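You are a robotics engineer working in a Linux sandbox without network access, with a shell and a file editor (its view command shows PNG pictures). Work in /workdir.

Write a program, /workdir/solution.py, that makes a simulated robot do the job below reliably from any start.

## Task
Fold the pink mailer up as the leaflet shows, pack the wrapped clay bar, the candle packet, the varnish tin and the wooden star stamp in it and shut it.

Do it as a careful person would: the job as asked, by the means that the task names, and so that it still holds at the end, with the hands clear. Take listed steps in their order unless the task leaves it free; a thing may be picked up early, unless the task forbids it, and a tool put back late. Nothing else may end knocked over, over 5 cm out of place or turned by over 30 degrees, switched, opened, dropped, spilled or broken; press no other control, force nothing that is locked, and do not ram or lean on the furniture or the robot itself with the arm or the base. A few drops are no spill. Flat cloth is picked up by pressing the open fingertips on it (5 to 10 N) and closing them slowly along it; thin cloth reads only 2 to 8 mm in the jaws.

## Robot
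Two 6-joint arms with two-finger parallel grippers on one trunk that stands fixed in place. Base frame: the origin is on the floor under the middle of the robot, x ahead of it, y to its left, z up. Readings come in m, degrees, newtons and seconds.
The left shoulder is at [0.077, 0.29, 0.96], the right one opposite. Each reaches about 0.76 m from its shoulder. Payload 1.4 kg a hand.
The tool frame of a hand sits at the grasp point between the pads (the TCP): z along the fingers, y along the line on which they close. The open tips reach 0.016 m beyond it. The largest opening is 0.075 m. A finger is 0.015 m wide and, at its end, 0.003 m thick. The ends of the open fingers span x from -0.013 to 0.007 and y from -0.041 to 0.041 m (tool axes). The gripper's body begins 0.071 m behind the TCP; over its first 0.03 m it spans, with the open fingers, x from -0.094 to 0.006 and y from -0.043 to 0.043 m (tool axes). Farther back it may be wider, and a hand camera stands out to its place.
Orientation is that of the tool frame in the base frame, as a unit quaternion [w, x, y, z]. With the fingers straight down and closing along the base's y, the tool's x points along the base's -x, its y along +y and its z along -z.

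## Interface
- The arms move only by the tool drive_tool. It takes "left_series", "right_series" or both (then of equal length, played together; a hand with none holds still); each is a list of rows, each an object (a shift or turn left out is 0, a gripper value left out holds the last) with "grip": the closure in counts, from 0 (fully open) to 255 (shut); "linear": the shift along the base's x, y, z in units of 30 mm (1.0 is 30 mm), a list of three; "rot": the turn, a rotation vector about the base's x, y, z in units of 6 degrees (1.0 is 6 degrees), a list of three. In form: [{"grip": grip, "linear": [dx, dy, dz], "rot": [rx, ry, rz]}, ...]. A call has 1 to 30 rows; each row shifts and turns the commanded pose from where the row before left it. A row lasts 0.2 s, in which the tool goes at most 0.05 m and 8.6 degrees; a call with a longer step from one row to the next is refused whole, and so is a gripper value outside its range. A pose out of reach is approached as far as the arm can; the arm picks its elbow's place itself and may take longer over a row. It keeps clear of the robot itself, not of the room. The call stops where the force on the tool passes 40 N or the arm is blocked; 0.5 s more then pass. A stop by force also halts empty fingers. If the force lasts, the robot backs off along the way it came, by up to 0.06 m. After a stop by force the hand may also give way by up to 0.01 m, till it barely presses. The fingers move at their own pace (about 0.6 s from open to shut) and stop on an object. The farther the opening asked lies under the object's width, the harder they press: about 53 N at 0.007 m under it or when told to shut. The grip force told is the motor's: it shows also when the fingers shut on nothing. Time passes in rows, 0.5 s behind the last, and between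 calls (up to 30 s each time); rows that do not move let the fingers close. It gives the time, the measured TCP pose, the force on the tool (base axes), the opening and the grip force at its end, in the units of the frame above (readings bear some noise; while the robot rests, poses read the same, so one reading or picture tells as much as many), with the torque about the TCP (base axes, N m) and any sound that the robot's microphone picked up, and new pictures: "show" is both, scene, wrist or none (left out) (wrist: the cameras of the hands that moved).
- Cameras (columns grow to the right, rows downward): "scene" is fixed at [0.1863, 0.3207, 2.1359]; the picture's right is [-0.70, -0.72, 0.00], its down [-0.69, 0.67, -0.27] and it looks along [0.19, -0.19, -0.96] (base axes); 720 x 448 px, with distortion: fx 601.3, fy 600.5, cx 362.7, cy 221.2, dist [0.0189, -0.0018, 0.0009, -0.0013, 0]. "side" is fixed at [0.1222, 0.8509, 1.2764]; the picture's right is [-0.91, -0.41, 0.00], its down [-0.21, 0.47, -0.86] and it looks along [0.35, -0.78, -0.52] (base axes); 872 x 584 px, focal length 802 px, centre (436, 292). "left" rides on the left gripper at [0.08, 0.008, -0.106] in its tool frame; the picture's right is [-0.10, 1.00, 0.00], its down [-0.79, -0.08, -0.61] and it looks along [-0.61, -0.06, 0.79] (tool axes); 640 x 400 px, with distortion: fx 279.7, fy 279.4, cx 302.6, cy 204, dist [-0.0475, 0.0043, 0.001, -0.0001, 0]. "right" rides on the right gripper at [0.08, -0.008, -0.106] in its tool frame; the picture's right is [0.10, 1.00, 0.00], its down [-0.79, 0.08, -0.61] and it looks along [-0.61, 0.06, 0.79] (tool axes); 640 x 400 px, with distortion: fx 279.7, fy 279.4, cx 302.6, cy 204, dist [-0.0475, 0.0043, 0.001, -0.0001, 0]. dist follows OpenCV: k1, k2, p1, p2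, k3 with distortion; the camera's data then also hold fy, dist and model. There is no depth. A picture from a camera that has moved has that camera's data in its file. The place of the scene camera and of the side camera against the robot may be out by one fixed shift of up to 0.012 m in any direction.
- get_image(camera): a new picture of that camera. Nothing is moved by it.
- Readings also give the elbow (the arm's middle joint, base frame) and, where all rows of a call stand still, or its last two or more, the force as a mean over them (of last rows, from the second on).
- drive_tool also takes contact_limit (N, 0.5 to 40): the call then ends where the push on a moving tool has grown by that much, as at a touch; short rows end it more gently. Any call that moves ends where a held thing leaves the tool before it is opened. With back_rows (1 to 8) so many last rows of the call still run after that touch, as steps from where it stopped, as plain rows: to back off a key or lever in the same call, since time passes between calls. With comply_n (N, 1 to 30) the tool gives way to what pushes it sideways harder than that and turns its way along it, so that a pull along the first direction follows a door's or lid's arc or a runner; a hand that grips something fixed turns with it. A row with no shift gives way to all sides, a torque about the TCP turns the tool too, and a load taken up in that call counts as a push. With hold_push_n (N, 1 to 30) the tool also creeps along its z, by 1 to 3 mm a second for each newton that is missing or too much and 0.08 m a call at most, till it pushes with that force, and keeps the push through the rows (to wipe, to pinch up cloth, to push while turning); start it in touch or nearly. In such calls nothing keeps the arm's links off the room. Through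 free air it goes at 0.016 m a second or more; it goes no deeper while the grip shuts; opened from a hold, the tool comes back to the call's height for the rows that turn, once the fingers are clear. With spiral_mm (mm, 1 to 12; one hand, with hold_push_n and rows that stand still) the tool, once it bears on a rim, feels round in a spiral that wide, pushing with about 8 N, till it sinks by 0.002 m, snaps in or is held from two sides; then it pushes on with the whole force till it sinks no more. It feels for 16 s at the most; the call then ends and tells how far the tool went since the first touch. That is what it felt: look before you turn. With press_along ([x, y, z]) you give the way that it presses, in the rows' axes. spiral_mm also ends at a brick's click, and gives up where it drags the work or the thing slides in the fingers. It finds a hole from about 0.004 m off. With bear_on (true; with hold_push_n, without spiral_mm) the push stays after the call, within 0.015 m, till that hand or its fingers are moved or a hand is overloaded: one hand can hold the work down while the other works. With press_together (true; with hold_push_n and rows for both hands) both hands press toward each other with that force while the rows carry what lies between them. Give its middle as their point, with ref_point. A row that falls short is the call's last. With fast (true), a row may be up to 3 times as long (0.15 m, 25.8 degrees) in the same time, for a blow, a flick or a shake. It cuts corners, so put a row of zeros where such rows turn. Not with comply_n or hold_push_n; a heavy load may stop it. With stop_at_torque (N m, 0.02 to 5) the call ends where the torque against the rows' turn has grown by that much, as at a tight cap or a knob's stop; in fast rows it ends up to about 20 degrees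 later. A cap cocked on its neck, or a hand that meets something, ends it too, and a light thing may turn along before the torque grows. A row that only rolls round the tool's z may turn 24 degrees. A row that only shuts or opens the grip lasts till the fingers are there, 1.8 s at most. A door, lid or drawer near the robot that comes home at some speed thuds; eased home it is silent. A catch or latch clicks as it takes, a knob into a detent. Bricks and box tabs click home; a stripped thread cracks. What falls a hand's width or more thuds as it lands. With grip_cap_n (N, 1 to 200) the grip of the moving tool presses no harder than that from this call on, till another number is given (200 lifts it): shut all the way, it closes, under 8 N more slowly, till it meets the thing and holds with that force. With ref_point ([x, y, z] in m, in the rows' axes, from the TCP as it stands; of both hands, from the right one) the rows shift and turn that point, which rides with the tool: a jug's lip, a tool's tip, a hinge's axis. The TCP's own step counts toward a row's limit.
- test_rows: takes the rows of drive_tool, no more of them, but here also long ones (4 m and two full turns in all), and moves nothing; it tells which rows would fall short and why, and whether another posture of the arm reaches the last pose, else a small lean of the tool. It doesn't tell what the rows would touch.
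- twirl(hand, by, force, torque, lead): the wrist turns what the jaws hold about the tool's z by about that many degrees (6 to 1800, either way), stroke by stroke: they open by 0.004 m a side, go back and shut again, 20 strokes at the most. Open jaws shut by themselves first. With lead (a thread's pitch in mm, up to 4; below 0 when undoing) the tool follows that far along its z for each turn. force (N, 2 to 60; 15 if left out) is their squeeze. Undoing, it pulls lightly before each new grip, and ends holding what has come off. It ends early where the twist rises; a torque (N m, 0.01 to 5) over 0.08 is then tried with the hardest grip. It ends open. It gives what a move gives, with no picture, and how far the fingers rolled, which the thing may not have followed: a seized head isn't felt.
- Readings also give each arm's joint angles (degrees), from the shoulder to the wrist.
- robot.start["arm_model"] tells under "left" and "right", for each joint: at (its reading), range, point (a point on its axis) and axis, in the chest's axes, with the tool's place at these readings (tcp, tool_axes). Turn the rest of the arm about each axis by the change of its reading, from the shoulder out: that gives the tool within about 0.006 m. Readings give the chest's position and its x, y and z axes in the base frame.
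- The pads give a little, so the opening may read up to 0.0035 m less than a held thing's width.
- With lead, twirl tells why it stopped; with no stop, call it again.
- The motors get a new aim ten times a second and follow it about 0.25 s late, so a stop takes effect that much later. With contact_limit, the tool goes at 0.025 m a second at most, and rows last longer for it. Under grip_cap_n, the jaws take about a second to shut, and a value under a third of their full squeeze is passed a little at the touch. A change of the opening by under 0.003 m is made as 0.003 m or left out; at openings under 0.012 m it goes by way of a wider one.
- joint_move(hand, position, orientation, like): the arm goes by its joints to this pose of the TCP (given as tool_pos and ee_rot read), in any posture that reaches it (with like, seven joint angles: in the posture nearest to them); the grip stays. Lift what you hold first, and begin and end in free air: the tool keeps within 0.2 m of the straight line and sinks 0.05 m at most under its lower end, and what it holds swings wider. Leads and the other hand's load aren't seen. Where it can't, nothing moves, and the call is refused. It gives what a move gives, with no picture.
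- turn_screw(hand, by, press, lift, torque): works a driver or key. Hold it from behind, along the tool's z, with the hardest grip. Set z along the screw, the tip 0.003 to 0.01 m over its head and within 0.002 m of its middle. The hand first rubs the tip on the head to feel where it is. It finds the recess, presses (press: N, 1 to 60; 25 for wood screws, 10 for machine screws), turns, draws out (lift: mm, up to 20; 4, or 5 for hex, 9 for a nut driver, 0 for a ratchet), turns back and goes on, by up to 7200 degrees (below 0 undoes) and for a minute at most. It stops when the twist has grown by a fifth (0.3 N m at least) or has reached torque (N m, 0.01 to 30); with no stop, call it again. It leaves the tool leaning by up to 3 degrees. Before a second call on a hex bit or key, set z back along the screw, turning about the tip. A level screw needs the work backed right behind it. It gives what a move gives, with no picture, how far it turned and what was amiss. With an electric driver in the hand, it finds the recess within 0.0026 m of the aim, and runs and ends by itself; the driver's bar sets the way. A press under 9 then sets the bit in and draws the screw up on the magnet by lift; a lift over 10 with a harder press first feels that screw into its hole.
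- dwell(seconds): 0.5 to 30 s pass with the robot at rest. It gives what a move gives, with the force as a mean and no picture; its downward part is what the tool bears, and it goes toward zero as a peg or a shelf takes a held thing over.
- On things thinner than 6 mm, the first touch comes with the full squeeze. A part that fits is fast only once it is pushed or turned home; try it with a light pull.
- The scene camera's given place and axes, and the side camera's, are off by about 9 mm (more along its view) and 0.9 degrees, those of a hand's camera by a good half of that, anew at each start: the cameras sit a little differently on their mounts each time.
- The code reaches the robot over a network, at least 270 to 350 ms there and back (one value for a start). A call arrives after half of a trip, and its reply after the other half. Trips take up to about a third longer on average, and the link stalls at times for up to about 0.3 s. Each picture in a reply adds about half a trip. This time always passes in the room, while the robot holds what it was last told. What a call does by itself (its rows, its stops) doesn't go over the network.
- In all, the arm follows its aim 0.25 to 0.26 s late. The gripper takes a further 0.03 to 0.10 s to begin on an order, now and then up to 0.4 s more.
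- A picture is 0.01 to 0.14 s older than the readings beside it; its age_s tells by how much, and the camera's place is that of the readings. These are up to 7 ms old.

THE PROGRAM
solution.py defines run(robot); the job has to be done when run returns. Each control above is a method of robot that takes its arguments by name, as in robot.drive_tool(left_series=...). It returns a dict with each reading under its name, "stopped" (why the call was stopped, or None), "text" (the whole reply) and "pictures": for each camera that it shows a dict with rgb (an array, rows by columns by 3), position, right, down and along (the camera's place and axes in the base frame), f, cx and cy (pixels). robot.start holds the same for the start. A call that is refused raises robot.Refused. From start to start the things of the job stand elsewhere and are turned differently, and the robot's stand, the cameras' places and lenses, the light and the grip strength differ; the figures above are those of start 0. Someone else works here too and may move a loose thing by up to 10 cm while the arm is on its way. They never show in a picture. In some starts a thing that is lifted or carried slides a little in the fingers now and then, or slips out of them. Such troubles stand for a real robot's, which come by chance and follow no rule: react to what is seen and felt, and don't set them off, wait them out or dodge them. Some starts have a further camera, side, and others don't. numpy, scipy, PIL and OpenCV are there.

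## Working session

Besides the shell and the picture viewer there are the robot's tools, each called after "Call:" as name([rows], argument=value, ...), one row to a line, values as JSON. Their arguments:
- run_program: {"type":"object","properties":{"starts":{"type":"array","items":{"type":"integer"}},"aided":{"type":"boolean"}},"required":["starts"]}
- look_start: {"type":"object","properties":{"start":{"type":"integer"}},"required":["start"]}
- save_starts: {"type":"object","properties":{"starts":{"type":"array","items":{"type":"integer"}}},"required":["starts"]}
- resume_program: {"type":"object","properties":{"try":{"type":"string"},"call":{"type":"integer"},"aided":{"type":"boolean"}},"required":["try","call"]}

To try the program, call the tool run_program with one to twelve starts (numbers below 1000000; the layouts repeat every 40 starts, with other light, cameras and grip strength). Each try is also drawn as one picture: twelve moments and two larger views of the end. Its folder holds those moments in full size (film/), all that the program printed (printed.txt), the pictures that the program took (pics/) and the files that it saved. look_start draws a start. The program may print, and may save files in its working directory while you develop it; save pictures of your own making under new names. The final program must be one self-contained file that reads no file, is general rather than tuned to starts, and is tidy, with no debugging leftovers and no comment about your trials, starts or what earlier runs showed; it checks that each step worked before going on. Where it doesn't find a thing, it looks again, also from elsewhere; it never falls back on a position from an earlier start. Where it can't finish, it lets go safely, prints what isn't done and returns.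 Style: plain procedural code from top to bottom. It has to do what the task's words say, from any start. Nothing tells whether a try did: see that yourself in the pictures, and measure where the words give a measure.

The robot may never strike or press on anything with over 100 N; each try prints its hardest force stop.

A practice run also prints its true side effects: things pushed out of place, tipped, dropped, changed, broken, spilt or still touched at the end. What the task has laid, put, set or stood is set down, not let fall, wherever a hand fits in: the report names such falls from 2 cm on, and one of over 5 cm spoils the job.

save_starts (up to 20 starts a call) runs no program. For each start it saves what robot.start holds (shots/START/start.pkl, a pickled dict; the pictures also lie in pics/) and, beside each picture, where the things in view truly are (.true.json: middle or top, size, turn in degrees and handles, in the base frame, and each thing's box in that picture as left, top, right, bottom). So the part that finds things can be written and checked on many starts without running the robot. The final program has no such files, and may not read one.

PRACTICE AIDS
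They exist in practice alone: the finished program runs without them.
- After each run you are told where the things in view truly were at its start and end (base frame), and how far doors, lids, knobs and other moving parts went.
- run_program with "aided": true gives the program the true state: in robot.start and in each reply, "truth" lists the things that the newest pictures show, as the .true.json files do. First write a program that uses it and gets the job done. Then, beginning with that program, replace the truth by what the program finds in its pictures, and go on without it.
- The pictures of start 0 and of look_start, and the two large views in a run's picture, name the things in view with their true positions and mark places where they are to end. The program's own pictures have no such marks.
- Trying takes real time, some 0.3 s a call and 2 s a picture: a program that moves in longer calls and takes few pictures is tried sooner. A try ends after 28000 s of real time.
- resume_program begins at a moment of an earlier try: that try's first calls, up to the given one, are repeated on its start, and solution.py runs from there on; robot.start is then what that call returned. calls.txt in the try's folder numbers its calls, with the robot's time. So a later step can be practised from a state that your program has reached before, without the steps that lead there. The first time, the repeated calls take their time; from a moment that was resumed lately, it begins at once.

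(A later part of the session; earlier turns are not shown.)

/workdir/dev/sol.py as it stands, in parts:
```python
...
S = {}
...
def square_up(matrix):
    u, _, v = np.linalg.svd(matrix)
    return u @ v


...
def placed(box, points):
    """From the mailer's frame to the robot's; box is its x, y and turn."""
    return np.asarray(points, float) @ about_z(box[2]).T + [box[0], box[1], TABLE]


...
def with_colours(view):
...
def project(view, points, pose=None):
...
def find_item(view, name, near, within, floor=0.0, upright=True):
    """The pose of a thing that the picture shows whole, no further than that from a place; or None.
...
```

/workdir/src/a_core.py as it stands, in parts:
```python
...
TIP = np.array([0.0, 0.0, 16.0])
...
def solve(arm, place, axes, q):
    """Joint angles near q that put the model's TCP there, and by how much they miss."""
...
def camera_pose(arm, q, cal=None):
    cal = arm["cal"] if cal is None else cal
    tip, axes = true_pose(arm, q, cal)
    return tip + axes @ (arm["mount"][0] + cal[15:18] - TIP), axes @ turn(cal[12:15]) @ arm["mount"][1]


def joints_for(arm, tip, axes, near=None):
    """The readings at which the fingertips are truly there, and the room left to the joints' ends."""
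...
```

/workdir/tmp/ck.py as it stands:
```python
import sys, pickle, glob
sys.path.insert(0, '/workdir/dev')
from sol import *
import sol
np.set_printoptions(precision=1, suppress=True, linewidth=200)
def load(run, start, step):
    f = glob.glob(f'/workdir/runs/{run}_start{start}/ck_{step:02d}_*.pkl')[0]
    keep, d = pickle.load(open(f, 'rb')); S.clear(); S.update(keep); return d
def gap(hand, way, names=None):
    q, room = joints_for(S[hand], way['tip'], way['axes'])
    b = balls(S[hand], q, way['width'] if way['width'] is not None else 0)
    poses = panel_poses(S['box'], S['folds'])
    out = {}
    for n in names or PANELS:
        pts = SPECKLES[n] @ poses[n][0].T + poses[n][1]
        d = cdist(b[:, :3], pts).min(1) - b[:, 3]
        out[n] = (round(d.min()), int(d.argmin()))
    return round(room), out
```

```bash
cd /workdir; cat dev/hooks.py dev/e3.py; sed -n 60,90p src/c_survey.py; ls runs | tail -80 | tr '\n' ' '
```

```text
# ======================= DEV
import sys, os, pickle, time, glob, traceback
np.set_printoptions(precision=1, suppress=True, linewidth=220)
SHORT={'left wall top':'LT','left inner wall':'LI','left outer wall':'LO','left front ear':'LFE','left back ear':'LBE','front wall':'F','back wall':'B','left lid wing':'LW','right front ear':'RFE','lid':'LID','tuck flap':'TK','right lid wing':'RW','right back ear':'RBE','right outer wall':'RO','right wall top':'RT','right inner wall':'RI'}
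FOLD={'front wall':'front','back wall':'back','lid':'lid','tuck flap':'tuck'}
for s_ in HANDS: FOLD.update({f'{s_} front ear':f'{s_} front ear',f'{s_} back ear':f'{s_} back ear',f'{s_} outer wall':f'{s_} wall',f'{s_} wall top':f'{s_} top',f'{s_} inner wall':f'{s_} inner',f'{s_} lid wing':f'{s_} wing'})
ABBR={v: SHORT[k] for k, v in FOLD.items()}
TRUE_NAME={'clay bar':'wrapped clay bar','candle packet':'candle packet','varnish tin':'varnish tin','star stamp':'wooden star stamp'}
D = dict(n=0, T={}, seen=[], step=0, k=0)
OPT = dict(lean=False, stop=99, pics=True, tries=None, cams='scene', only='')
_call = call
def call(name, **arguments):
    try: reply = _call(name, **arguments)
    except Setback: print('   ! refused', name); raise
    D['n'] += 1
    if reply.get('pictures') and reply.get('truth'):
        D['seen'] = [t['name'] for t in reply['truth']]
        for t in reply['truth']: D['T'][t['name']] = dict(t, n=D['n'])
    ex = [l for l in reply['text'].split('\n') if l and not l.startswith(('left_','right_','clock','chest','left joints','right joints', 'stops so far'))]
    if name != 'get_image' and ex: print('   !', D['n'], name, ' '.join(ex)[:260])
    return reply
def slim(view):
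    return {k: view[k] for k in ('name', 'lens', 'focus', 'centre', 'pose', 'q') if k in view}
def packed_view(view):
    return dict(slim(view), png=cv2.imencode('.png', view['rgb'].astype(np.uint8)[:, :, ::-1], [cv2.IMWRITE_PNG_COMPRESSION, 1])[1], hid=cv2.imencode('.png', view['hidden'])[1])
def state():
    keep = {k: v for k, v in S.items() if k not in ('robot', 'reply')}
    keep['sightings'] = [(slim(v), m, b) for v, m, b in S['sightings']]
    keep['fingertips'] = {h: (slim(v), p) for h, (v, p) in S['fingertips'].items()}
    return keep
def checkpoint(name):
    call('dwell', seconds=0.5)
    pickle.dump((state(), D), open(f'ck_{name}_{S["reply"]["clock"]:.1f}.pkl', 'wb'))
    print(f'== {name} call {D["n"]} clock {S["reply"]["clock"]:.0f} cpu {time.process_time():.0f}')
def restore(robot):
    start = os.getcwd().split('_')[-1]
    f = sorted(glob.glob(f'/workdir/runs/*_{start}/ck_*_{robot.start["clock"]:.1f}.pkl'))[-1]
    keep, d = pickle.load(open(f, 'rb'))
    S.clear(); S.update(keep); D.update(d); S.update(robot=robot, reply=robot.start)
    print('restored', f)
def gauged(t):
    p = np.array([t['centre'][0]*1000, t['centre'][1]*1000, t['yaw']])
    if 'gauge' not in D: return p
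    b0, t0 = D['gauge']; da = wrap(b0[2] - t0[2])
    return np.r_[b0[:2] + about_z(da)[:2, :2] @ (p[:2] - t0[:2]), wrap(p[2] + da)]
def tbox():
    return gauged(D['T']['pink mailer'])
def tfolds(age=1):
    return {v: D['T']['pink mailer '+k]['now'] for k, v in FOLD.items() if D['T'].get('pink mailer '+k, {}).get('n', -9) >= D['n'] - age}
def angles():
    if 'pink mailer' not in D['T']: return ''
    m = D['T']['pink mailer']; e = change_to(S['box'], tbox()); e[:2] = e[:2] @ about_z(S['box'][2])[:2, :2]
    return f"dM{e.round().astype(int)} t{m['tilt']:.0f} " + ' '.join(f"{ABBR[n]}={v:.0f}" for n, v in tfolds(len(OPT['cams'].split()) - 1).items() if abs(v) > 2.5 and (not OPT['only'] or ABBR[n] in OPT['only'].split()))
def local(p, box=None):
    box = S['box'] if box is None else box
    return (np.asarray(p) - [box[0], box[1], TABLE]) @ about_z(box[2])
def felt(h):
    arm = S[h]; q = read_joints(h); place, axes, points, lines = chain(arm, q)
    J = np.cross(lines, place + axes @ TIP - points) / 1000
    tau = np.radians(arm['aim'] - q - arm['bias']) * STIFFNESS
    w = 1 / (np.radians(arm['dead']) * STIFFNESS)
    return np.linalg.lstsq(J * w[:, None], tau * w, rcond=None)[0]
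def rep(tag, *hands, pic=None):
    pic = pic if OPT['pics'] and D['T'] else None
    if pic:
        for c in OPT['cams'].split(): call('get_image', camera=c)
    o = f"[{D['n']}] {tag}"
    for h in hands:
        t, a = tip_now(h); m, b = tip_meant(h); Q = about_z(S['box'][2])
        o += f" |{h[0]} {local(t).round().astype(int)} e{((t-m)@Q).round().astype(int)} F{(felt(h)@Q).round().astype(int)} w{S['reply'][h+'_width']*1000:.1f}"
    print(o, '|', angles() if pic else '')
def dump(kind, **what):
    D['k'] += 1
    pickle.dump(what, open(f'v_{D["k"]:03d}_{kind}.pkl', 'wb'))
    return D['k']
_find_item = find_item
def find_item(view, name, near, within, floor=0.0, upright=True):
    D_last['item'] = (view, name, np.array(near), within, floor)
    return _find_item(view, name, near, within, floor, upright)
D_last = {}
def note(kind, *a):
    aided = 'pink mailer' in D['T']
    if kind == 'survey':
        if aided:
            D.pop('gauge', None); t = tbox(); D['gauge'] = (S['box'].copy(), t)
        rim = rims(panel_poses((0, 0, 0), {}), [0, 0, 1e5])[0] - TABLE * UP
        res = [f"{v['name'][0]}{len(m[0])}:{np.sqrt(np.mean(misses(v, placed(b, rim), m, camera_pose(S[v['name']], v['q'])) ** 2)):.1f}" for v, m, b in S['sightings']]
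        print('survey', S['box'], 'true', t if aided else '', ' '.join(res), 'tips', list(S['fingertips']))
    if kind == 'inspect':
        views, doubtful, seen = a
        truth = (tbox(), tfolds()) if aided else None
        k = dump('inspect', views=[packed_view(v) for v in views], box=S['box'], folds=S['folds'], doubtful=doubtful, seen=seen, truth=truth, items=S['items'], step=D['step'])
        o, bad = f"[{D['n']}] inspect v{k} ", seen is None
        if seen is None: o += 'NONE '
        elif aided:
            e = change_to(seen[0], truth[0]); off = {ABBR[n]: round(v - truth[1].get(n, v)) for n, v in seen[1].items()}
            o += f"err{e} " + ' '.join(f'{n}{v:+d}' for n, v in off.items() if abs(v) > 5)
            bad = np.abs(e / [4, 4, 2.5]).max() > 1 or max(map(abs, off.values()), default=0) > 20
        else: o += f'{seen[0]} ' + ' '.join(f'{ABBR[n]}={v:.0f}' for n, v in seen[1].items())
        if aided: o += f' || {truth[0]} ' + ' '.join(f'{ABBR[n]}={v:.0f}' for n, v in truth[1].items() if abs(v) > 2.5)
        if aided and bad and OPT['lean']:
            seen = truth[0], {n: truth[1].get(n, fold(n)) for n in [*S['folds'], *doubtful]}; o += ' SUBST'
        print(o)
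        return seen
    if kind == 'item':
        name, hand, item = a
        truth = gauged(D['T'][TRUE_NAME[name]]) if TRUE_NAME[name] in D['T'] else None
        k = dump('item', view=packed_view(D_last['item'][0]), args=D_last['item'][1:], item=item, truth=truth)
        o = f"[{D['n']}] item v{k} {name} {hand} {item}"
        if item is not None and truth is not None:
            sym = {'varnish tin': 1e-6, 'star stamp': 90}.get(name, 180)
            o += f' err{np.r_[item[:2] - truth[:2], (item[2] - truth[2] + sym / 2) % sym - sym / 2]}'
        elif truth is not None:
            o += f' true{truth}'
            if OPT['lean']: item = truth; o += ' SUBST'
        print(o)
        return item
    if kind == 'unmoved': print(f"[{D['n']}] unmoved {a[0]:.0f} {change_to(a[1])}")
    if kind == 'packed':
        name = a[0]; t = D['T'].get(TRUE_NAME[name])
        print(f"[{D['n']}] packed {name} {in_mailer(S['items'][name])} {wrap(S['items'][name][2] - S['box'][2]):.0f}", f"true {local(np.r_[gauged(t)[:2], t['centre'][2] * 1000], tbox())} {wrap(gauged(t)[2] - tbox()[2]):.0f}" if t else '')
    if kind == 'setback':
        print('   at', '>'.join(f'{f.name}:{f.lineno}' for f in traceback.extract_tb(a[0].__traceback__)[1:] if f.name not in ('insist', 'drive', 'send', 'move')))
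        rep('setback', *HANDS, pic='scene') if S['box'] is not None else None
        D['setbacks'] = D.get('setbacks', 0) + 1
        if OPT['tries'] is not None and D['setbacks'] > OPT['tries']: raise SystemExit
_persist = persist
def persist(creases, step, *arguments):
    D_last['i'] = i = D_last.get('i', -1) + 1
    if i < D['step']: return
    if i >= OPT['stop']: checkpoint(f'{i:02d}'); raise SystemExit
    if i > D['step'] or not i:
        D['step'] = i
        if i: checkpoint(f'{i:02d}')
    print('##', i, step.__name__, *arguments)
    _persist(creases, step, *arguments)
    if step.__name__ == 'get_ready': print('edge', S['edge'], 'leaflet', S['leaflet'], 'B', S['sideways'], 'A', station(190), {n[:3]: v.round() for n, v in S['items'].items()})
_run, _set_up = run, set_up_arms
def run(robot):
    global set_up_arms
    sys.stdout = open('out.txt', 'w', buffering=1)
    for t in robot.start.get('truth') or []: D['T'][t['name']] = t
    if robot.start['clock'] > 0.3: set_up_arms = restore
    try: _run(robot)
    except SystemExit: print('stopped early'); return
    except Exception: print(traceback.format_exc()); return
    rep('END', pic='scene'); print('clock', S['reply']['clock'], 'cpu', time.process_time())
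OPT.update(lean=False, tries=7, cams='scene', only='')

# ---------------------------------------------------------------- looking about

# For the left hand: heading off the arm's own, pitch, roll, and the camera's distance from what it looks at.
SURVEY = [(95, -22, -12, 300), (55, 8, 10, 240), (15, 28, -20, 210), (-10, 15, 22, 200),
          (-30, 40, 0, 200), (-65, 20, 20, 210), (-100, -15, 12, 260)]
OVERVIEWS = [(-15, 5, 0, 330), (-40, 0, 0, 360), (15, -5, 0, 360)]
INSIDE_VIEWS = [(-50, -15, 0, 215), (-50, -22, 0, 240)]
DOWN_VIEWS = [(-30, -25, 0, 300), (-30, -12, 0, 300)]
LOW_VIEWS = [(-65, 22, 0, 320), (-50, 18, 0, 320), (-35, 15, 0, 320)]


def stand_aside(*hands):
    for hand in hands:
        travel(hand, to(np.array([260.0, 470.0 * SIDE[hand], 980.0]), attitude(-10 * SIDE[hand], 15)))


def viewpoint(hand, target, heading, pitch, roll, distance):
    """A waypoint from which the hand's camera sees the target, or None."""
    arm, around = S[hand], surroundings(hand)
    axes = attitude(bearing(target - arm["point"][0]) + heading * SIDE[hand], pitch, roll * SIDE[hand])
    tip = target - distance * axes @ arm["mount"][1][:, 2] - axes @ (arm["mount"][0] - TIP)
    tip[2] = max(tip[2], TABLE + 55)
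    tip[0] += max(0, 260 - (tip + axes @ (arm["mount"][0] - TIP))[0])
    for inward in (0, 40, 80):
        way = to(tip + inward * unit(np.r_[arm["point"][0][:2] - tip[:2], 0]), axes, OPEN, free=True)
        if is_free(hand, way, around, 20):
            return way
    return None


092_start108 092_start110 092_start111 092_start112 092_start113 092_start114 092_start99 093_start100 093_start103 093_start104 093_start105 093_start106 093_start108 093_start110 093_start111 093_start112 093_start113 093_start114 093_start99 094_start116 094_start117 094_start119 094_start120 094_start122 094_start124 094_start126 094_start127 094_start128 094_start131 094_start135 094_start154 095_start3 096_start160 096_start161 096_start165 096_start167 096_start170 096_start173 096_start174 096_start176 096_start181 096_start182 096_start194 096_start195 097_start200 097_start201 097_start202 097_start203 097_start204 097_start205 097_start206 097_start207 097_start208 097_start209 097_start210 097_start211 098_start203 098_start204 098_start209 098_start212 098_start213 098_start214 098_start215 098_start216 098_start217 098_start224 098_start232 098_start234 099_start218 099_start219 099_start220 099_start221 099_start222 099_start223 099_start225 099_start226 099_start227 099_start228 099_start229 099_start230 
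```

```bash
cd /workdir; export OMP_NUM_THREADS=1 OPENBLAS_NUM_THREADS=1; cat dev/sol.py; cat > tmp/i1.py <<'E'
import sys, json; sys.path.insert(0,'/workdir/tmp')
from ck import *
def pic(run, start, name):
    f=f'/workdir/runs/{run}_start{start}/pics/{name}'
    j=json.load(open(f+'.json')); rgb=cv2.imread(f+'.png')[:,:,::-1]; cam=name.split('_')[1]
    v=dict(name=cam, rgb=rgb, lens=np.array(j.get('dist',[0.]*5)), focus=np.array([j['f'], j.get('fy',j['f'])]), centre=np.array([j['cx'],j['cy']]))
    v['pose']=S['scene'] if cam=='scene' else (np.array(j['position'])*1000, square_up(np.c_[j['right'],j['down'],j['along']]))
    v['hidden']=np.zeros(rgb.shape[:2],np.uint8)
    return with_colours(v)
if __name__=='__main__':
    load('099',230,11)
    S['items']['clay bar']=np.array([453.4,26.6,89.8])
    import os
    for n in sorted(os.listdir('/workdir/runs/099_start230/pics')):
        if n.endswith('png') and 486<=int(n[:3])<=640:
            v=pic('099',230,n[:-4]); near=S['items']['clay bar']
            print(n, find_item(v,'clay bar',near,130), find_item(v,'clay bar',near,560), find_item(v,'clay bar',near,450,upright=False))
E
python3 tmp/i1.py
```

```text
"""Fold the pink mailer, pack the four things in it and shut it.

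Lengths are in millimetres and angles in degrees throughout. The mailer's own frame has its
origin on the table under the middle of its floor, x to its right wall and y to its lid.
"""
import re
from contextlib import suppress
from itertools import chain as chained, islice, product

import cv2
import numpy as np
from scipy.spatial import cKDTree
from scipy.spatial.distance import cdist

HANDS = ("left", "right")
SIDE = {"left": 1, "right": -1}
TABLE = 740.0
CARD = 3.0
UP = np.array([0.0, 0.0, 1.0])
S = {}


class Setback(Exception):
    """A step has not worked; the text says how."""


def other(hand):
    return HANDS[1 - HANDS.index(hand)]


# ---------------------------------------------------------------- rotations

def turn(vector):
    return cv2.Rodrigues(np.radians(np.asarray(vector, float)))[0]


def turn_of(matrix):
    return np.degrees(cv2.Rodrigues(np.ascontiguousarray(matrix))[0].ravel())


def about_z(angle):
    return turn([0, 0, angle])


def wrap(angle):
    return (angle + 180) % 360 - 180


def unit(v):
    return np.asarray(v, float) / np.linalg.norm(v)


def bearing(v):
    return np.degrees(np.arctan2(v[1], v[0]))


def square_up(matrix):
    u, _, v = np.linalg.svd(matrix)
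    return u @ v


def from_quaternion(q):
    sine = np.linalg.norm(q[1:])
    return turn(np.array(q[1:]) / max(sine, 1e-9) * 2 * np.degrees(np.arctan2(sine, q[0])))


def to_quaternion(matrix):
    v = np.radians(turn_of(matrix))
    angle = max(np.linalg.norm(v), 1e-9)
    return [float(np.cos(angle / 2))] + [float(x) for x in v / angle * np.sin(angle / 2)]


def attitude(heading, pitch=0.0, roll=0.0):
    """Fingers down, heels to the heading; pitch swings the tips there, roll swings them to its left."""
    return about_z(heading) @ turn([roll, 0, 0]) @ turn([0, -pitch, 0]) @ np.diag([-1.0, 1.0, -1.0])


# ---------------------------------------------------------------- the arms

JOINTS = [0, 1, 3, 4, 5, 6]
STIFFNESS = np.array([80.0, 80.0, 80.0, 10.0, 10.0, 10.0])       # N m per radian
DEAD_BAND = np.array([0.25, 1.3, 0.9, 0.9, 0.75, 0.55])          # lag that friction causes
SAG = np.array([0.0, 0.07, 0.1, 0.6, 0.6, 0.0])                  # degrees per N m of weight
LINK_MASS = np.array([1.47, 0.98, 0.47, 0.4, 0.6])
TIP = np.array([0.0, 0.0, 16.0])
OPEN = 75.0
# Calibration: joint offsets, turn and shift of the base, turn and shift of the hand's camera.
CAL_SPREAD = np.array([1.2, 1.2, 0.8, 2.8, 1.2, 4.0, 0.5, 0.8, 1.0, 7, 5, 2, 0.35, 0.35, 0.35, 5, 5, 5])


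def read_joints(hand):
    """The joint angles, refined with the finer reading of the tool's pose."""
    reply = S["reply"]
    place = np.array(reply[hand + "_tool_pos"]) * 1000
    q = np.array(reply[hand + "_joint angles"])[JOINTS]
    finer = solve(S[hand], place, from_quaternion(reply[hand + "_ee_rot"]), q)[0]
    return q + np.clip(finer - q, -0.05, 0.05)


def set_up_arms(robot):
    S.clear()
    S.update(robot=robot, reply=robot.start, box=None, folds={}, items={}, fixtures=np.zeros((1, 3)),
             scene=None, load=None, sightings=[], fingertips={}, heard=[], holder=None, draw=0.0, landings=0)
    chest = np.array(robot.start["chest position"]) * 1000
    for hand in HANDS:
        model = robot.start["arm_model"][hand]
        axis = np.array(model["axis"])[JOINTS]
        S[hand] = arm = dict(
            at=np.array(model["at"])[JOINTS], limits=np.array(model["range"])[JOINTS],
            point=np.array(model["point"])[JOINTS] * 1000 + chest,
            axis=axis / np.linalg.norm(axis, axis=1)[:, None],
            tcp=np.array(model["tcp"]) * 1000 + chest, axes=square_up(np.array(model["tool_axes"]).T),
            cal=np.zeros(18), dead=DEAD_BAND.copy(), bias=np.zeros(6), drag=np.zeros(6),
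            push=np.zeros(6), width=OPEN, lags=[])
        arm["q"] = arm["aim"] = read_joints(hand)
        arm["sent"] = chain(arm, arm["q"])[:2]
        lens = robot.start["pictures"][hand]
        place, axes = arm["sent"]
        arm["mount"] = (axes.T @ (np.array(lens["position"]) * 1000 - place),
                        axes.T @ square_up(np.c_[lens["right"], lens["down"], lens["along"]]))


def chain(arm, q):
    """Place and axes of the TCP by the arm's model, and a point on each joint with its axis."""
    axes, shift = np.eye(3), np.zeros(3)
    points, lines = np.empty((6, 3)), np.empty((6, 3))
    for i in range(6):
        points[i], lines[i] = axes @ arm["point"][i] + shift, axes @ arm["axis"][i]
        axes = axes @ turn(arm["axis"][i] * (q[i] - arm["at"][i]))
        shift = points[i] - axes @ arm["point"][i]
    return axes @ arm["tcp"] + shift, axes @ arm["axes"], points, lines


def solve(arm, place, axes, q):
    """Joint angles near q that put the model's TCP there, and by how much they miss."""
    q = np.array(q, float)
    for _ in range(40):
        p, a, points, lines = chain(arm, q)
        miss = np.r_[place - p, np.radians(turn_of(axes @ a.T)) * 200]
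        if np.linalg.norm(miss) < 0.01:
            break
        jacobian = np.vstack([np.cross(lines, p - points).T, lines.T * 200])
        step = jacobian.T @ np.linalg.solve(jacobian @ jacobian.T + 4 * np.eye(6), miss)
        q += np.degrees(step * min(1, 0.3 / np.abs(step).max()))
    return q, np.linalg.norm(miss)


def sag(arm, q):
    _, axes, p, lines = chain(arm, q)
    centres = np.array([(p[1] + p[2]) / 2, (p[2] + p[3]) / 2, (p[3] + p[4]) / 2, p[4], p[5] + 20 * axes[:, 2]])
    torque = np.zeros(6)
    for j in range(1, 5):
        lever = LINK_MASS[j - 1:] @ (centres[j - 1:] - p[j]) / 1000
        torque[j] = 9.81 * (lever[0] * lines[j, 1] - lever[1] * lines[j, 0])
    return SAG * torque


BASE_PIVOT = np.array([430.0, 0.0, TABLE])


def true_pose(arm, q, cal=None):
    """Where the fingertips truly are at these readings, and the tool's axes."""
    cal = arm["cal"] if cal is None else cal
    place, axes = chain(arm, q + cal[:6] + sag(arm, q))[:2]
    base = turn(cal[6:9])
    return base @ (place + axes @ TIP - BASE_PIVOT) + BASE_PIVOT + cal[9:12], base @ axes


def camera_pose(arm, q, cal=None):
    cal = arm["cal"] if cal is None else cal
    tip, axes = true_pose(arm, q, cal)
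    return tip + axes @ (arm["mount"][0] + cal[15:18] - TIP), axes @ turn(cal[12:15]) @ arm["mount"][1]


def joints_for(arm, tip, axes, near=None):
    """The readings at which the fingertips are truly there, and the room left to the joints' ends."""
    cal = arm["cal"]
    base = turn(cal[6:9])
    axes = base.T @ axes
    place = base.T @ (tip - BASE_PIVOT - cal[9:12]) + BASE_PIVOT - axes @ TIP
    if near is None:
        wrist = place - axes @ [44.0, 0.0, 166.0] - arm["point"][0]
        near = np.array([bearing(wrist), 45.0, 95.0, 30.0, 90.0, wrap(bearing(wrist) - bearing(-axes[:, 0]))])
        near[[0, 5]] *= arm["axis"][0, 2]
    q, miss = solve(arm, place, axes, near)
    q = q - cal[:6] - sag(arm, q - cal[:6])
    room = np.minimum(q - arm["limits"][:, 0], arm["limits"][:, 1] - q)
    room[2] -= 4
    return q, room.min() if miss < 0.1 else -90.0


def tip_now(hand):
    return true_pose(S[hand], read_joints(hand))


def tip_meant(hand):
    return true_pose(S[hand], S[hand]["q"])


# ---------------------------------------------------------------- moving

def to(tip=None, axes=None, width=None, push=(0, 0, 0), free=False, step=None):
    """A waypoint: place of the fingertips, tool axes, opening, and the force that the tips are to exert
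    (with the torque about them, where there are six numbers).

    A free waypoint is reached by any clear way rather than along a line; step is its own pace."""
    return dict(tip=tip, axes=axes, width=width, push=np.r_[push, np.zeros(6 - len(push))], free=free, step=step)


def yield_of(arm, q, push):
    """How far the joints give under a force at the fingertips."""
    place, axes, points, lines = chain(arm, q)
    return np.degrees((np.cross(lines, place + axes @ TIP - points) @ push[:3] + lines @ push[3:]) / 1000 / STIFFNESS)


def plan_leg(arm, start, goal, count):
    """The rows of one leg: joint angles, force and opening for each."""
    q, push, width = start
    tip, axes = true_pose(arm, q)
    end_tip = tip if goal["tip"] is None else np.asarray(goal["tip"], float)
    end_axes = axes if goal["axes"] is None else goal["axes"]
    width = width if goal["width"] is None else goal["width"]
    swing = turn_of(end_axes @ axes.T)
    rows = []
    for k in np.arange(1, count + 1) / count:
        q, room = joints_for(arm, tip + (end_tip - tip) * k, turn(swing * k) @ axes, q)
        if room < 0:
            raise Setback("a pose that the job needs is out of reach")
        rows.append((q, push + (goal["push"] - push) * k, width))
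    return rows


def leg_length(arm, start, goal, step, swing):
    poses = [true_pose(arm, start[0])] + [true_pose(arm, row[0]) for row in plan_leg(arm, start, goal, 3)]
    far = max(np.linalg.norm(b[0] - a[0]) for a, b in zip(poses, poses[1:])) * 3
    wide = max(np.linalg.norm(turn_of(b[1] @ a[1].T)) for a, b in zip(poses, poses[1:])) * 3
    firm = np.linalg.norm((goal["push"] - start[1])[:3]) / 4
    return int(np.ceil(max(far / (goal["step"] or step), wide / swing, firm, 1) - 1e-6))


def move(left=None, right=None, step=30.0, swing=7.0, rest=0, show=None, **options):
    """Take one or both hands through their waypoints together; step and swing are the pace of a row."""
    ways = {hand: way if isinstance(way, list) else [way]
            for hand, way in zip(HANDS, (left, right)) if way is not None}
    for hand in list(ways):
        if ways[hand][0]["free"]:
            travel(hand, ways[hand][0], show if len(ways[hand]) == 1 else None)
            ways[hand] = ways[hand][1:]
    ways = {hand: way for hand, way in ways.items() if way}
    if not ways:
        return
    plans = {hand: [(S[hand]["q"], S[hand]["push"], S[hand]["width"])] for hand in ways}
    for leg in range(max(map(len, ways.values()))):
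        goals = {hand: way[leg] if leg < len(way) else to(push=way[-1]["push"]) for hand, way in ways.items()}
        count = max(leg_length(S[hand], plans[hand][-1], goals[hand], step, swing) for hand in ways)
        for hand in ways:
            plans[hand] += plan_leg(S[hand], plans[hand][-1], goals[hand], count)
    aims = {hand: [aim_for(S[hand], *row) for row in plan[1:] + plan[-1:] * rest] for hand, plan in plans.items()}
    send(aims, show, 1, **options)


def aim_for(arm, q, push, width):
    """The pose to command so that the soft joints come to q against friction and the force."""
    arm["drag"] = np.clip(arm["drag"] + (q - arm["q"]) / 0.15, -1, 1)
    arm.update(q=q, push=push, width=width)
    aim = q + arm["drag"] * arm["dead"] + arm["bias"] + yield_of(arm, q, push)
    arm["aim"] = np.clip(aim, arm["limits"][:, 0] + 0.5, arm["limits"][:, 1] - 0.5)
    return chain(arm, arm["aim"])[:2] + (width,)


def shift_between(start, end):
    return end[0] - start[0], turn_of(end[1] @ start[1].T)


def part_way(start, end, share):
    shift, swing = shift_between(start, end)
    return (start[0] + share * shift, turn(share * swing) @ start[1]) + end[2:]


def row_between(start, end):
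    shift, swing = shift_between(start, end)
    return dict(linear=(shift / 30).tolist(), rot=(swing / 6).tolist(), grip=int(round(255 * max(0, 1 - end[2] / OPEN))))


def send(aims, show=None, jolts=0, **options):
    """Command the poses in turn; go on where card has slid out of the jaws, and after so many stops by force."""
    ways, count = {hand: [S[hand]["sent"]] for hand in aims}, 0
    for goals in zip(*aims.values()):
        shifts = [shift_between(way[-1], goal) for way, goal in zip(ways.values(), goals)]
        parts = int(max(max(np.linalg.norm(shift) / 49.5, np.linalg.norm(swing) / 8.5) for shift, swing in shifts)) + 1
        count += parts
        for way, goal in zip(ways.values(), goals):
            way += [part_way(way[-1], goal, k / parts) for k in range(1, parts + 1)]
    for first in range(0, count, 30):
        series = {hand + "_series": list(map(row_between, way[first:first + 30], way[first + 1:])) for hand, way in ways.items()}
        reply = call("drive_tool", **series, **(dict(options, show=show) if show and first + 30 >= count else options))
        cut = re.search(r"row (\d+)", reply["text"])
        done = min(first + (int(cut[1]) if cut else 30), count)
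        for hand, way in ways.items():
            S[hand]["sent"] = way[done][:2]
        if reply["stopped"]:
            # A stop puts the commanded pose of both arms where they are.
            idle = {hand: [S[hand]["sent"] + (S[hand]["width"],)] * 2 for hand in HANDS if hand not in ways}
            for hand in HANDS:
                S[hand]["sent"] = chain(S[hand], read_joints(hand))[:2]
            jolts -= "passed its limit" in reply["text"]
            if jolts < 0 or not re.search("left the tool|passed its limit", reply["text"]):
                cut_short(reply["stopped"])
            send(idle)
            return send({hand: way[min(done + 1, count):] for hand, way in ways.items()}, show, jolts, **options)
        for hand, short in re.findall(r"(left|right) hand out of reach.*?short by ([\d.]+) m", reply["text"]):
            before, after = (pose[:2] for pose in ways[hand][done - 1:done + 1])
            S[hand]["sent"] = part_way(after, before, min(1, 1000 * float(short) / (np.linalg.norm(after[0] - before[0]) + 1e-6)))
        if "out of reach" in reply["text"]:
            cut_short("out of reach")


def cut_short(why):
    """Give up a move; what follows goes on from where the arms are."""
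    for hand in HANDS:
        q = read_joints(hand)
        S[hand].update(q=q, aim=q, push=np.zeros(6), drag=np.zeros(6))
    raise Setback(f"a move was cut short: {why}")


def call(name, **arguments):
    try:
        reply = getattr(S["robot"], name)(**arguments)
    except S["robot"].Refused as refusal:
        cut_short(refusal)
    if "clock" in reply:
        S["reply"] = reply
    S["heard"] += re.findall("click", reply["text"])
    return reply


def drive(hand, way, **pace):
    move(**{hand: way}, **pace)


def opening(hand):
    return S["reply"][hand + "_width"] * 1000


def squeeze(hand):
    return S["reply"][hand + "_grasp_force"]


def astray(hand):
    return tip_now(hand)[0] - tip_meant(hand)[0]


def insist(holds, fault):
    if not holds:
        raise Setback(fault)


def anchor(hand):
    """Set the commanded pose outright, in free air, so that the rows count from a known place."""
    arm = S[hand]
    place, axes = chain(arm, arm["q"])[:2]
    like = np.insert(arm["q"], 2, 0.0).tolist()
    call("joint_move", hand=hand, position=(place / 1000).tolist(), orientation=to_quaternion(axes), like=like)
    arm.update(sent=(place, axes), aim=arm["q"].copy(), drag=np.zeros(6))


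def learn_friction(hand):
    """Refit each joint's lag from the moves that ended in free air."""
    arm = S[hand]
    arm["lags"].append((arm["drag"].copy(), arm["aim"] - read_joints(hand)))
< truncated lines 371-2002 >
...nd)[0]
    drive(hand, to(), rest=1)
    drive(hand, to(width=30), rest=2)
    drive(hand, [to(tip + along(-70, 0, 0)), to(tip + along(-150, 15, 15), by_tuck(UPRIGHT, 20)["axes"])])


def by_wing(beyond, ahead, width=70.0, push=(0, 0), **manner):
    """A waypoint for the leading finger's pad, so far beyond the wing's crease and so far ahead of the lid."""
    out, back, lid = along(-1, 0, 0), along(0, 1, 0), lid_lean()
    return to(on_lid(lid, -82 - beyond, 55, ahead - width / 2), leaning(back, -lid, 64, -out), width,
              push[0] * out + push[1] * ray(back, 90 + lid)[1], **manner)


def fold_wing(hand):
    """Push the left wing round with one finger and squeeze it against the lid, which the hand then holds."""
    drive(hand, [by_wing(100, -22, 20, free=True), by_wing(35, -22, 20)])
    more = np.zeros(3)
    for angle, width in ((8, 32), (30, 50), (52, 64), (75, 70), (98, 68), (118, 58), (135, 36)):
        c, s = np.cos(np.radians(angle)), np.sin(np.radians(angle))
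        more = strive(hand, by_wing(35 * c + 2 * s, 35 * s - 3 * c - 1, width, crease_torque(angle, 90) / 35 * np.array([-s, c])), more)
        rep('wing', hand)
    drive(hand, by_wing(-21, 3, 0), rest=3)
    rep('crimp', hand, other(hand), pic='scene')
    insist(3 < opening(hand) < 10, "the " + hand + " wing has slipped off the finger")
    drive(hand, to(push=np.r_[-6 * UP, 150 * np.cross(along(0, 1, 0), UP)]), rest=1)
    S["folds"][hand + " wing"] = 100.0


def leave_wing(hand):
    drive(hand, to())
    drive(hand, [by_wing(-21, 20, 36), by_wing(-6, 36, 56), by_wing(25, 36, 56), by_wing(100, 30, 56)], step=12)


def fold_lid_flaps():
    """The tuck flap comes first, as the folded wings would stop it; one hand always holds the lid for the other."""
    hand, helper = work_with("right")
    hold_at_station(helper, 89)
    inspect(hand, "lid", "tuck")
    bend_tuck(hand)
    follow_hold()
    release(15)
    inspect(helper, "lid")
    S["folds"]["lid"] -= max(0, lid_lean() - UPRIGHT - 7)      # the hand on the tuck flap lets it lean no further
    work_with(helper)
    fold_wing(helper)
    work_with(hand)
    leave_tuck(hand)
    square_to(helper, along(0, 1, 0), on_lid(lid_lean(), 0, 55, 1.5))
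    take_hold(helper)
    rep('left tuck', hand, helper, pic='scene')
    fold_wing(hand)
    leave_wing(hand)
    work_with(helper)
    follow_hold()
    shift_box(station(190) + [-5, 0, 17], helper)
    rep('shifted', hand, helper, pic='scene')
    leave_wing(helper)
    S["folds"]["lid"] = -4.0
    stand_aside(helper)
    inspect(hand, "lid", "tuck", "left wing", "right wing")
    insist(fold("tuck") > 50 and min(fold("left wing"), fold("right wing")) > 75, "the lid's flaps have not stayed folded")


def prop(hand):
    """Stand one fingertip on the table behind the box, with the other against its back wall."""
    axes = leaning(along(0, 1, 0), 21, 45, along(1, 0, 0))
    part, foot = CORNER + [0, np.sign(axes[:, 1] @ along(0, 1, 0)) * 35, 0], at(0, 124, 0)
    drive(hand, [touch(foot + along(-130, 10, 70), axes, part=part, width=66, free=True),
                 touch(foot + along(0, 20, 10), axes, part=part, width=66), touch(foot + 6 * UP, axes, part=part, width=66, step=5),
                 touch(foot, axes, -UP, part, 66, step=2.5), touch(foot, axes, -15 * UP, part, 66)], rest=1)
    rep('prop', hand, pic='scene')


def over_corner(lid, tuck, reach, spare=0.0, load=(0, 0)):
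    """A waypoint with one fingertip so far down the tuck flap, and the other on the lid or so far off it."""
    back = along(0, 1, 0)
    onward, (flap, inward) = ray(back, 90 + lid)[1], ray(back, 90 + lid + tuck)
    corner = on_lid(lid, 0, 109.5)
    axes = leaning(back, np.interp(lid + tuck, [56, 84, 126, 160, 184], [-22, -7, -2, -12, -33]), 36, along(1, 0, 0))
    across = axes[:, 1] * np.sign(axes[:, 1] @ back)
    front = corner + reach * flap - 2 * inward
    width = min(OPEN, (front - corner + 2 * onward) @ onward / -(across @ onward) + spare)
    return touch(front + across * width / 2, axes, load[0] * onward + load[1] * inward, width=width)


# The lid's lean, the tuck flap's angle, the gap behind the rear finger, and the forces on lid and flap.
CLOSING = [(8, 76, 20, 0, 1.5), (20, 84, 14, 0, 2), (34, 92, 8, 0, 3), (42, 102, 2, 0.5, 4), (48, 112, 0, 1.5, 5),
           (55, 113, 0, 2.5, 5.5), (62, 113, 0, 3.5, 5.5), (68, 113, 0, 4, 5.5)] + 3 * [(71, 113, 0, 4, 5.5)]


def guide_tuck_in(hand):
    """Bring the lid down with the tuck flap held back, till its end is inside the front wall; then press on the lid alone.

    A lid that is already half down gives way easily, so the finger then takes the flap near its end."""
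    first, box, more = lid_lean(), S["box"], np.zeros(3)
    slack = np.clip((first - 5) / 35, 0, 1)
    start = over_corner(first, fold("tuck"), 23 + 19 * slack, 24)
    drive(hand, [to(start["tip"] + 40 * UP, start["axes"], start["width"], free=True), dict(start, step=8)])
    for lid, tuck, spare, down, inward in CLOSING:
        # The box gives way till it bears on the prop.
        S["box"] = box + np.interp(lid, [34, 48], [0, 6.5]) * along(0, 1, 0)
        reach, early = np.interp(lid, [0, 34], [23, 31]), slack * np.interp(lid, [42, 62], [1, 0])
        way = over_corner(max(lid, first + 0.15 * (tuck - 70)), tuck, reach + early * (42 - reach), spare + 8 * early, (down - early, inward))
        more = strive(hand, way, more) * (lid > 30)
        rep(f'close {lid, tuck} {more}', hand, pic='scene')
        if lid > 70 and astray(hand)[2] < 3:
            break
    tip, axes = tip_now(hand)
    rear = np.sign(axes[:, 1] @ along(0, 1, 0)) * np.array([0, 0.5, 0])
    spot, width = tip + axes @ (CORNER + opening(hand) * rear), opening(hand)
    way = np.linalg.norm((spot - on_lid(0, 0, 0)) @ np.c_[along(0, 1, 0), UP])

    def pressing(lid, lean, wider, force):
        return touch(spot + on_lid(lid, 0, way) - on_lid(71, 0, way), leaning(along(0, 1, 0), lean, 36, along(1, 0, 0)),
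                     -force * UP, CORNER + (width + wider) * rear, width + wider)
    for stage in ((71, -33, 0, 5.5), (71, -27, 4, 5.5), (72, -20, 9, 5.5), (75, -12, 14, 6), (82, -4, 20, 8), (90, 0, 24, 12)):
        drive(hand, pressing(*stage), step=4, swing=4, rest=1)
        rep(f'press {stage}', hand, pic='scene')
    let_go(hand)
    rep('pressed', hand, pic='scene')


def press_lid(hand):
    axes = leaning(along(0, 1, 0), 0, 25, along(1, 0, 0))
    drive(hand, [touch(on_lid(90, 0, 96, -60), axes), touch(on_lid(90, 0, 96, -22), axes),
                 touch(on_lid(90, 0, 96, -2), axes, -4 * UP, step=3), touch(on_lid(90, 0, 96, 0), axes, -14 * UP)], rest=2)
    rep('home', hand, pic='scene')
    insist(tip_now(hand)[0][2] < TABLE + 67, "the lid does not go home")
    let_go(hand)


def shut_lid():
    if fold("lid") < 60:
        work_with("left")
        prop("left")
        work_with("right")
        guide_tuck_in("right")
        press_lid("right")
        let_go("left")
    else:
        work_with("right")
        drive("right", touch(on_lid(90, 0, 96, -80), leaning(along(0, 1, 0), 0, 25, along(1, 0, 0)), free=True))
        press_lid("right")
    S["folds"].update({"lid": 90.0, "tuck": 92.0})
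    stand_aside("left")
    inspect("right", "lid", stances=LOW_VIEWS)
    insist(lid_lean() > 76, "the lid has not stayed shut")


# ---------------------------------------------------------------- the job

TRIES = 5


def get_ready():
    for hand in HANDS:
        anchor(hand)
    stand_aside(*HANDS)
    find_blank()
    views = survey()
    insist(any(find_leaflet(view, S["box"]) for view in views), "the leaflet is not in sight")
    for hand in HANDS:
        views += islice(overviews(hand, np.array([300.0, 430.0 * SIDE[hand], TABLE]), DOWN_VIEWS), 1)
        stand_aside(hand)
    for name in ITEMS:
        look_for(name, views)
    find_table(views, S["box"])
    plan_room()


def in_the_way(name):
    return S["out of the way"][tuple(cells(S["items"][name])[::-1])] < 36 or not any(grips(name, S["items"][name], True))


def clear_away(name):
    look_for(name)
    if in_the_way(name):
        park(name)
        insist(not in_the_way(name), "the " + name + " is still in the way")


def lay_blank():
    stand_aside(*HANDS)
    inspect(other(S["first"]))
    for _ in range(7):
        if np.abs(change_to(S["sideways"]) / [12, 25, 6]).max() < 1:
            stand_aside(*HANDS)
            survey()
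            return
        slide_blank(S["sideways"])
        inspect(other(S["first"]))
    raise Setback("the blank does not slide into place")


def pack(name):
    look_for(name)
    if not is_packed(name):
        if not any(grips(name, S["items"][name], True)):
            park(name)
        hand = plan_packing(name)[0]
        stand_aside(other(hand))
        inspect(hand, "lid", seek=False)
        put_in(name)
        stand_aside(hand)
        look_for(name)
        note('packed', name)
        insist(is_packed(name), "the " + name + " does not lie clear of the walls")


def check_contents():
    for name in ITEMS:
        pack(name)


def persist(creases, step, *arguments):
    """Do a step; after a setback let go, look at the mailer and the creases that the step bends, and try anew."""
    for attempt in range(1, TRIES + 1):
        try:
            if attempt > 1:
                stand_aside(*HANDS)
                for hand in HANDS:
                    anchor(hand)
                if S["scene"]:
                    inspect("left", *creases)
                    stand_aside("left")
            return step(*arguments)
        except Setback as trouble:
            print("Setback:", trouble)
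            note('setback', trouble)
            back_off()
            if attempt == TRIES:
                raise


def steps():
    """What each step is for, the creases that it bends, and the step itself."""
    yield "find the mailer and the things", [], get_ready
    for name in ITEMS:
        yield "move the " + name + " out of the way", [], clear_away, name
    yield "lay the blank in reach", [], lay_blank
    yield "raise the front and back walls", ["back", "lid", "front"], raise_long_walls
    sides = other(S.get("first", "left")), S.get("first", "left")
    for side in sides:
        yield "fold the " + side + " ears in", ["back", side + " wall", side + " front ear", side + " back ear"], fold_ears, side
    for side, walls in zip(sides, (["back", "front"], [])):
        yield "roll and lock the " + side + " wall", walls + side_parts(side), lock_side, side
    for name in ITEMS:
        yield "pack the " + name, [], pack, name
    yield "see that all four things are in", [], check_contents
    yield "fold the lid's flaps", ["lid", "tuck", "left wing", "right wing"], fold_lid_flaps
    yield "shut the lid", ["lid", "tuck"], shut_lid


def run(robot):
    set_up_arms(robot)
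    to_do, outcome = steps(), "The mailer is folded, packed and shut."
    for what, *step in to_do:
        try:
            persist(*step)
        except Setback:
            outcome = "Not done: " + "; ".join([what] + [later[0] for later in to_do])
    for hand in HANDS:
        with suppress(Setback):
            stand_aside(hand)
    print(outcome)
486_scene.png None None None
488_left.png None None None
489_left.png None None None
491_left.png None None [453.4  36.6 -88.4]
492_left.png None None [456.8  26.1 -89.2]
494_left.png None None [451.3  25.8 -90. ]
495_left.png None None [449.6  43.3 -89.5]
496_scene.png None None [455.9  28.3 -79.3]
504_left.png None None [456.9  36.6 -92.9]
505_left.png None None [456.   36.9 -91.3]
506_left.png None None [456.4  36.9 -91.8]
507_scene.png None None [454.4  41.5 -92.1]
509_scene.png None None [ 220.1 -182.   -46. ]
511_right.png None None None
512_right.png None None None
514_right.png None None None
515_right.png None None [ 531.5 -114.7  -79.5]
516_right.png None None [ 532.9 -114.7  -79.4]
517_right.png None None None
519_right.png None None [ 530.6 -110.2   18.2]
520_right.png None None [ 527.5 -112.4   15.9]
522_left.png None None None
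523_left.png None None None
525_left.png None None [ 391.  -417.8  -68.9]
526_left.png None None [ 391.  -418.1  -68.9]
527_left.png None None [ 391.3 -418.5  -67.6]
529_left.png None None None
530_left.png None None None
532_right.png None None [466.5  15.3  85.1]
533_right.png None None [466.4  14.9  85.6]
535_right.png None None None
536_right.png None None None
538_right.png None None [458.6  13.6 -91.9]
539_right.png None None [458.9  13.8 -91.7]
541_left.png None None None
543_left.png None None None
545_left.png None None [ 401.1 -424.4  -80.2]
546_left.png None None [ 402.  -422.8  -76.6]
548_left.png None None [799.1 303.   -4.2]
549_left.png None None [795.  309.2  16.4]
551_right.png None None [536.9 -94.6 -83.5]
552_right.png None None None
554_right.png None None [472.8   6.5  81.6]
555_right.png None None [472.8  12.4  78.5]
557_right.png None None [531.7 -91.5 -15.6]
558_right.png None None [533.9 -91.7 -15.4]
559_right.png None None [538.6 -90.7 -13.6]
560_right.png None None [536.1 -91.6 -13.6]
562_right.png None None None
563_right.png None None None
564_right.png None None None
566_scene.png None None None
568_right.png None None [ 528.5 -109.2   75.2]
569_right.png None None [ 528.3 -110.8   75.6]
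571_right.png None None [455.1 -31.6  84.4]
573_right.png None None [ 526.2 -114.     9.1]
574_right.png None None [ 526.2 -113.8    8.4]
576_left.png None None None
577_left.png None None None
578_left.png None None None
580_left.png None None [ 390.2 -417.2  -69.1]
581_left.png None None [ 390.  -416.4  -68.9]
583_left.png None None None
584_left.png None None None
586_right.png None None [466.8  15.4  85. ]
587_right.png None None [466.6  15.1  85. ]
589_right.png None None None
590_right.png None None None
592_right.png None None [458.   13.6 -91.5]
593_right.png None None [457.8  13.8 -91.6]
595_left.png None None None
596_left.png None None None
597_left.png None None None
599_left.png None None [ 401.5 -424.2  -83.2]
600_left.png None None [ 402.  -425.1  -76.8]
603_left.png None None [795.  310.2  11.6]
604_left.png None None None
605_left.png None None None
607_right.png None None [536.4 -93.5 -85.1]
608_right.png None None [703.2 -43.5  38.9]
610_right.png None None None
611_right.png None None [473.1 -10.1 -87.6]
613_right.png None None [535.6 -91.1 -15.2]
614_right.png None None [538.7 -91.1 -11.7]
615_scene.png None None [427.7 431.2  -8.4]
623_left.png None None [456.6  36.5 -91.8]
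624_left.png None None [456.   36.8 -92. ]
625_left.png None None [455.6  37.3 -91.4]
626_scene.png None None [ 460.9   28.4 -101.6]
628_scene.png None None None
630_right.png None None None
631_right.png None None None
632_right.png None None None
633_right.png None None None
635_right.png None None None
636_right.png None None None
638_right.png None None [462.9  29.   89.4]
639_right.png None None [461.8  28.6  87.8]
640_right.png None None [462.8  29.1  89.2]
```

```bash
cd /workdir; python3 - <<'E'
import glob,re
from collections import Counter
for f in sorted(glob.glob('runs/09[3-9]_start*/out.txt')):
    o=[];last=None
    for l in open(f):
        m=re.match(r'\[(\d+)\] (set|packed) ?(\w+)?',l)
        if m and m[2]=='set': last=int(m[1])
        elif m: o.append(f'{m[3]}:{int(m[1])-last}')
    if o: print(f.split('/')[1],*o)
E
```

```text
093_start103 clay:5 candle:8 varnish:17 star:5
093_start104 clay:5 candle:5 varnish:5 star:5
093_start105 clay:17
093_start108 clay:5 candle:5 varnish:5 star:5
093_start110 clay:5 candle:5 varnish:5 star:5
093_start111 clay:5 candle:5 varnish:5 star:5
093_start113 clay:5 candle:5 varnish:5 star:5
094_start116 clay:5 candle:5 varnish:5 star:5
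094_start117 clay:5 candle:5 varnish:5 star:5
094_start119 clay:5 candle:5 varnish:5 star:5
094_start120 clay:5
094_start122 clay:5 candle:5 varnish:5 star:5
094_start124 clay:5 candle:5 varnish:5 star:5
094_start126 clay:5 candle:5 varnish:5 star:5
094_start128 clay:5 candle:5 varnish:5 star:5
094_start131 clay:5 candle:5 varnish:5 star:5
094_start135 clay:5 candle:5 varnish:5 star:5
096_start160 clay:5 candle:5 varnish:5 star:5
096_start161 clay:5 candle:5 varnish:5 star:5
096_start165 clay:5 candle:5 varnish:5 star:5
096_start167 clay:5 candle:5 varnish:5 star:5
096_start170 clay:5 candle:5 varnish:5 star:5
096_start173 clay:5 candle:5 varnish:5 star:5
096_start174 clay:5 candle:5 varnish:5 star:5
096_start176 clay:5 candle:5 varnish:5 star:5
096_start181 clay:5 candle:5 varnish:5 star:5
096_start182 clay:5 candle:5 varnish:5 star:5
096_start194 clay:5 candle:5 varnish:5 star:5
096_start195 clay:5 candle:5 varnish:5 star:5
098_start203 clay:5 candle:5 varnish:5 star:5
098_start204 clay:5 candle:5 varnish:5 star:5
098_start209 clay:5 candle:5 varnish:5 star:5
098_start212 clay:5 candle:5 varnish:5 star:5
098_start213 clay:5 candle:5 varnish:5 star:5
098_start214 clay:5 candle:5 varnish:5 star:5
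098_start215 clay:5 candle:5 varnish:5 star:5
098_start216 clay:5 candle:5 varnish:5 star:5
098_start217 clay:5 candle:5 varnish:5 star:5
098_start224 clay:5 candle:5 varnish:5 star:5
098_start232 clay:5 candle:5 varnish:5 star:5
098_start234 clay:5 candle:5 varnish:5 star:5
099_start218 clay:5 candle:5 varnish:5 star:5
099_start219 clay:5 candle:5 varnish:5 star:5
099_start220 clay:5 candle:5 varnish:5 star:5
099_start221 clay:5 candle:8 varnish:5 star:5
099_start222 clay:5 candle:5 varnish:5 star:5
099_start223 clay:5 candle:5 varnish:5 star:5
099_start225 clay:5 candle:5 varnish:5 star:5
099_start226 clay:5 candle:5 varnish:5 star:5
099_start227 clay:5 candle:5 varnish:5 star:5
099_start228 clay:5 candle:5 varnish:5 star:5
099_start229 clay:5 candle:5 varnish:5 star:5
099_start230 clay:14 candle:8 varnish:14 star:5
```

```bash
cd /workdir; export OMP_NUM_THREADS=1 OPENBLAS_NUM_THREADS=1; python3 - <<'E'
import re
s=open('tmp/i1.py').read()
s=s.replace("    v['hidden']=","""    if cam!='scene':
        arm=S[cam]; ax=v['pose'][1]@arm['mount'][1].T; pl=v['pose'][0]-ax@arm['mount'][0]
        keep=arm['cal']; arm['cal']=np.zeros(18); q=joints_for(arm, pl+ax@TIP, ax)[0]; arm['cal']=keep
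        q=solve(arm,pl,ax,q)[0]; v['pose']=camera_pose(arm,q)
    v['hidden']=""").replace("486<=int(n[:3])<=640","486<=int(n[:3])<=625")
s=s.replace("print(n, find_item(v,'clay bar',near,130), find_item(v,'clay bar',near,560), find_item(v,'clay bar',near,450,upright=False))",
"""r=[find_item(v,'clay bar',near,130), find_item(v,'clay bar',near,560), find_item(v,'clay bar',near,450,upright=False)]
            if any(x is not None for x in r): print(n, *r, project(v, placed(r[1],[0,0,10])) if r[1] is not None else '')""")
open('tmp/i1.py','w').write(s)
E
python3 tmp/i1.py
```

```text
491_left.png None None [459.   19.4 -90.3] 
492_left.png None None [458.8  19.9 -91.2] 
494_left.png None None [456.1  14.1 -91.4] 
495_left.png None [ 609.4 -475.6  -81.6] [456.1  15.8 -91.7] [333.8 375.3]
496_scene.png None None [455.9  28.3 -79.3] 
504_left.png [458.3  25.8 -91.4] [458.3  25.8 -91.4] [458.3  25.8 -91.4] [317.5 174.8]
505_left.png [457.1  26.5 -90.1] [457.1  26.5 -90.1] [457.1  26.5 -90.1] [317.  174.2]
506_left.png [457.6  26.4 -90.1] [457.6  26.4 -90.1] [457.6  26.4 -90.1] [317.1 174.3]
507_scene.png None None [454.4  41.5 -92.1] 
509_scene.png None None [ 220.1 -182.   -46. ] 
514_right.png None None [460.4  43.4  72.6] 
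515_right.png None None [459.8  45.8  72.9] 
516_right.png None None [460.6  41.8  71.6] 
517_right.png None None [451.9  16.5  76.5] 
519_right.png None None [525.3 -99.6  16.7] 
520_right.png None None [ 523.3 -100.4   17. ] 
529_left.png None None [465.6  12.4  -3.7] 
530_left.png None None [465.6  12.3  -3.5] 
532_right.png None None [454.6  29.4 -89.2] 
533_right.png None None [454.4  28.9 -88.7] 
538_right.png None None [452.   25.5 -90.2] 
539_right.png None None [452.2  25.7 -90.5] 
543_left.png None None [527.6  37.5 -63.1] 
551_right.png None None [526.4 -87.8 -79.1] 
554_right.png None None [458.6  29.5 -95.9] 
555_right.png None None [458.9  34.9  79.8] 
557_right.png None None [527.7 -85.5 -17.1] 
558_right.png None None [529.8 -84.4 -14.2] 
559_right.png None None [533.9 -83.4 -12.3] 
560_right.png None None [531.7 -85.3 -13.2] 
568_right.png None None [522.4 -90.2  78.6] 
569_right.png None None [521.9 -91.9  79.4] 
571_right.png None None [450.7  14.3  89.4] 
573_right.png None None [525.1 -96.8   8.7] 
574_right.png None None [524.7 -96.8   8.9] 
583_left.png None None [465.8  12.2  -3.6] 
584_left.png None None [465.6  12.3  -3.4] 
586_right.png None None [455.1  30.  -89.5] 
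587_right.png None None [454.9  29.7 -90.3] 
592_right.png None None [451.4  25.5 -90.2] 
593_right.png None None [451.2  25.9 -90.1] 
607_right.png None None [527.2 -84.9 -83.2] 
608_right.png None None [690.6 -32.7  39. ] 
611_right.png None None [459.6  12.7 -85.5] 
613_right.png None None [530.4 -84.7 -14.2] 
614_right.png None None [533.1 -84.4 -12. ] 
615_scene.png None None [427.7 431.2  -8.4] 
623_left.png [458.   26.  -90.5] [458.   26.  -90.5] [458.   26.  -90.5] [317.1 177. ]
624_left.png [457.1  26.2 -90.3] [457.1  26.2 -90.3] [457.1  26.2 -90.3] [315.4 173.7]
625_left.png [456.8  26.6 -89.7] [456.8  26.6 -89.7] [456.8  26.6 -89.7] [315.3 173.7]
```

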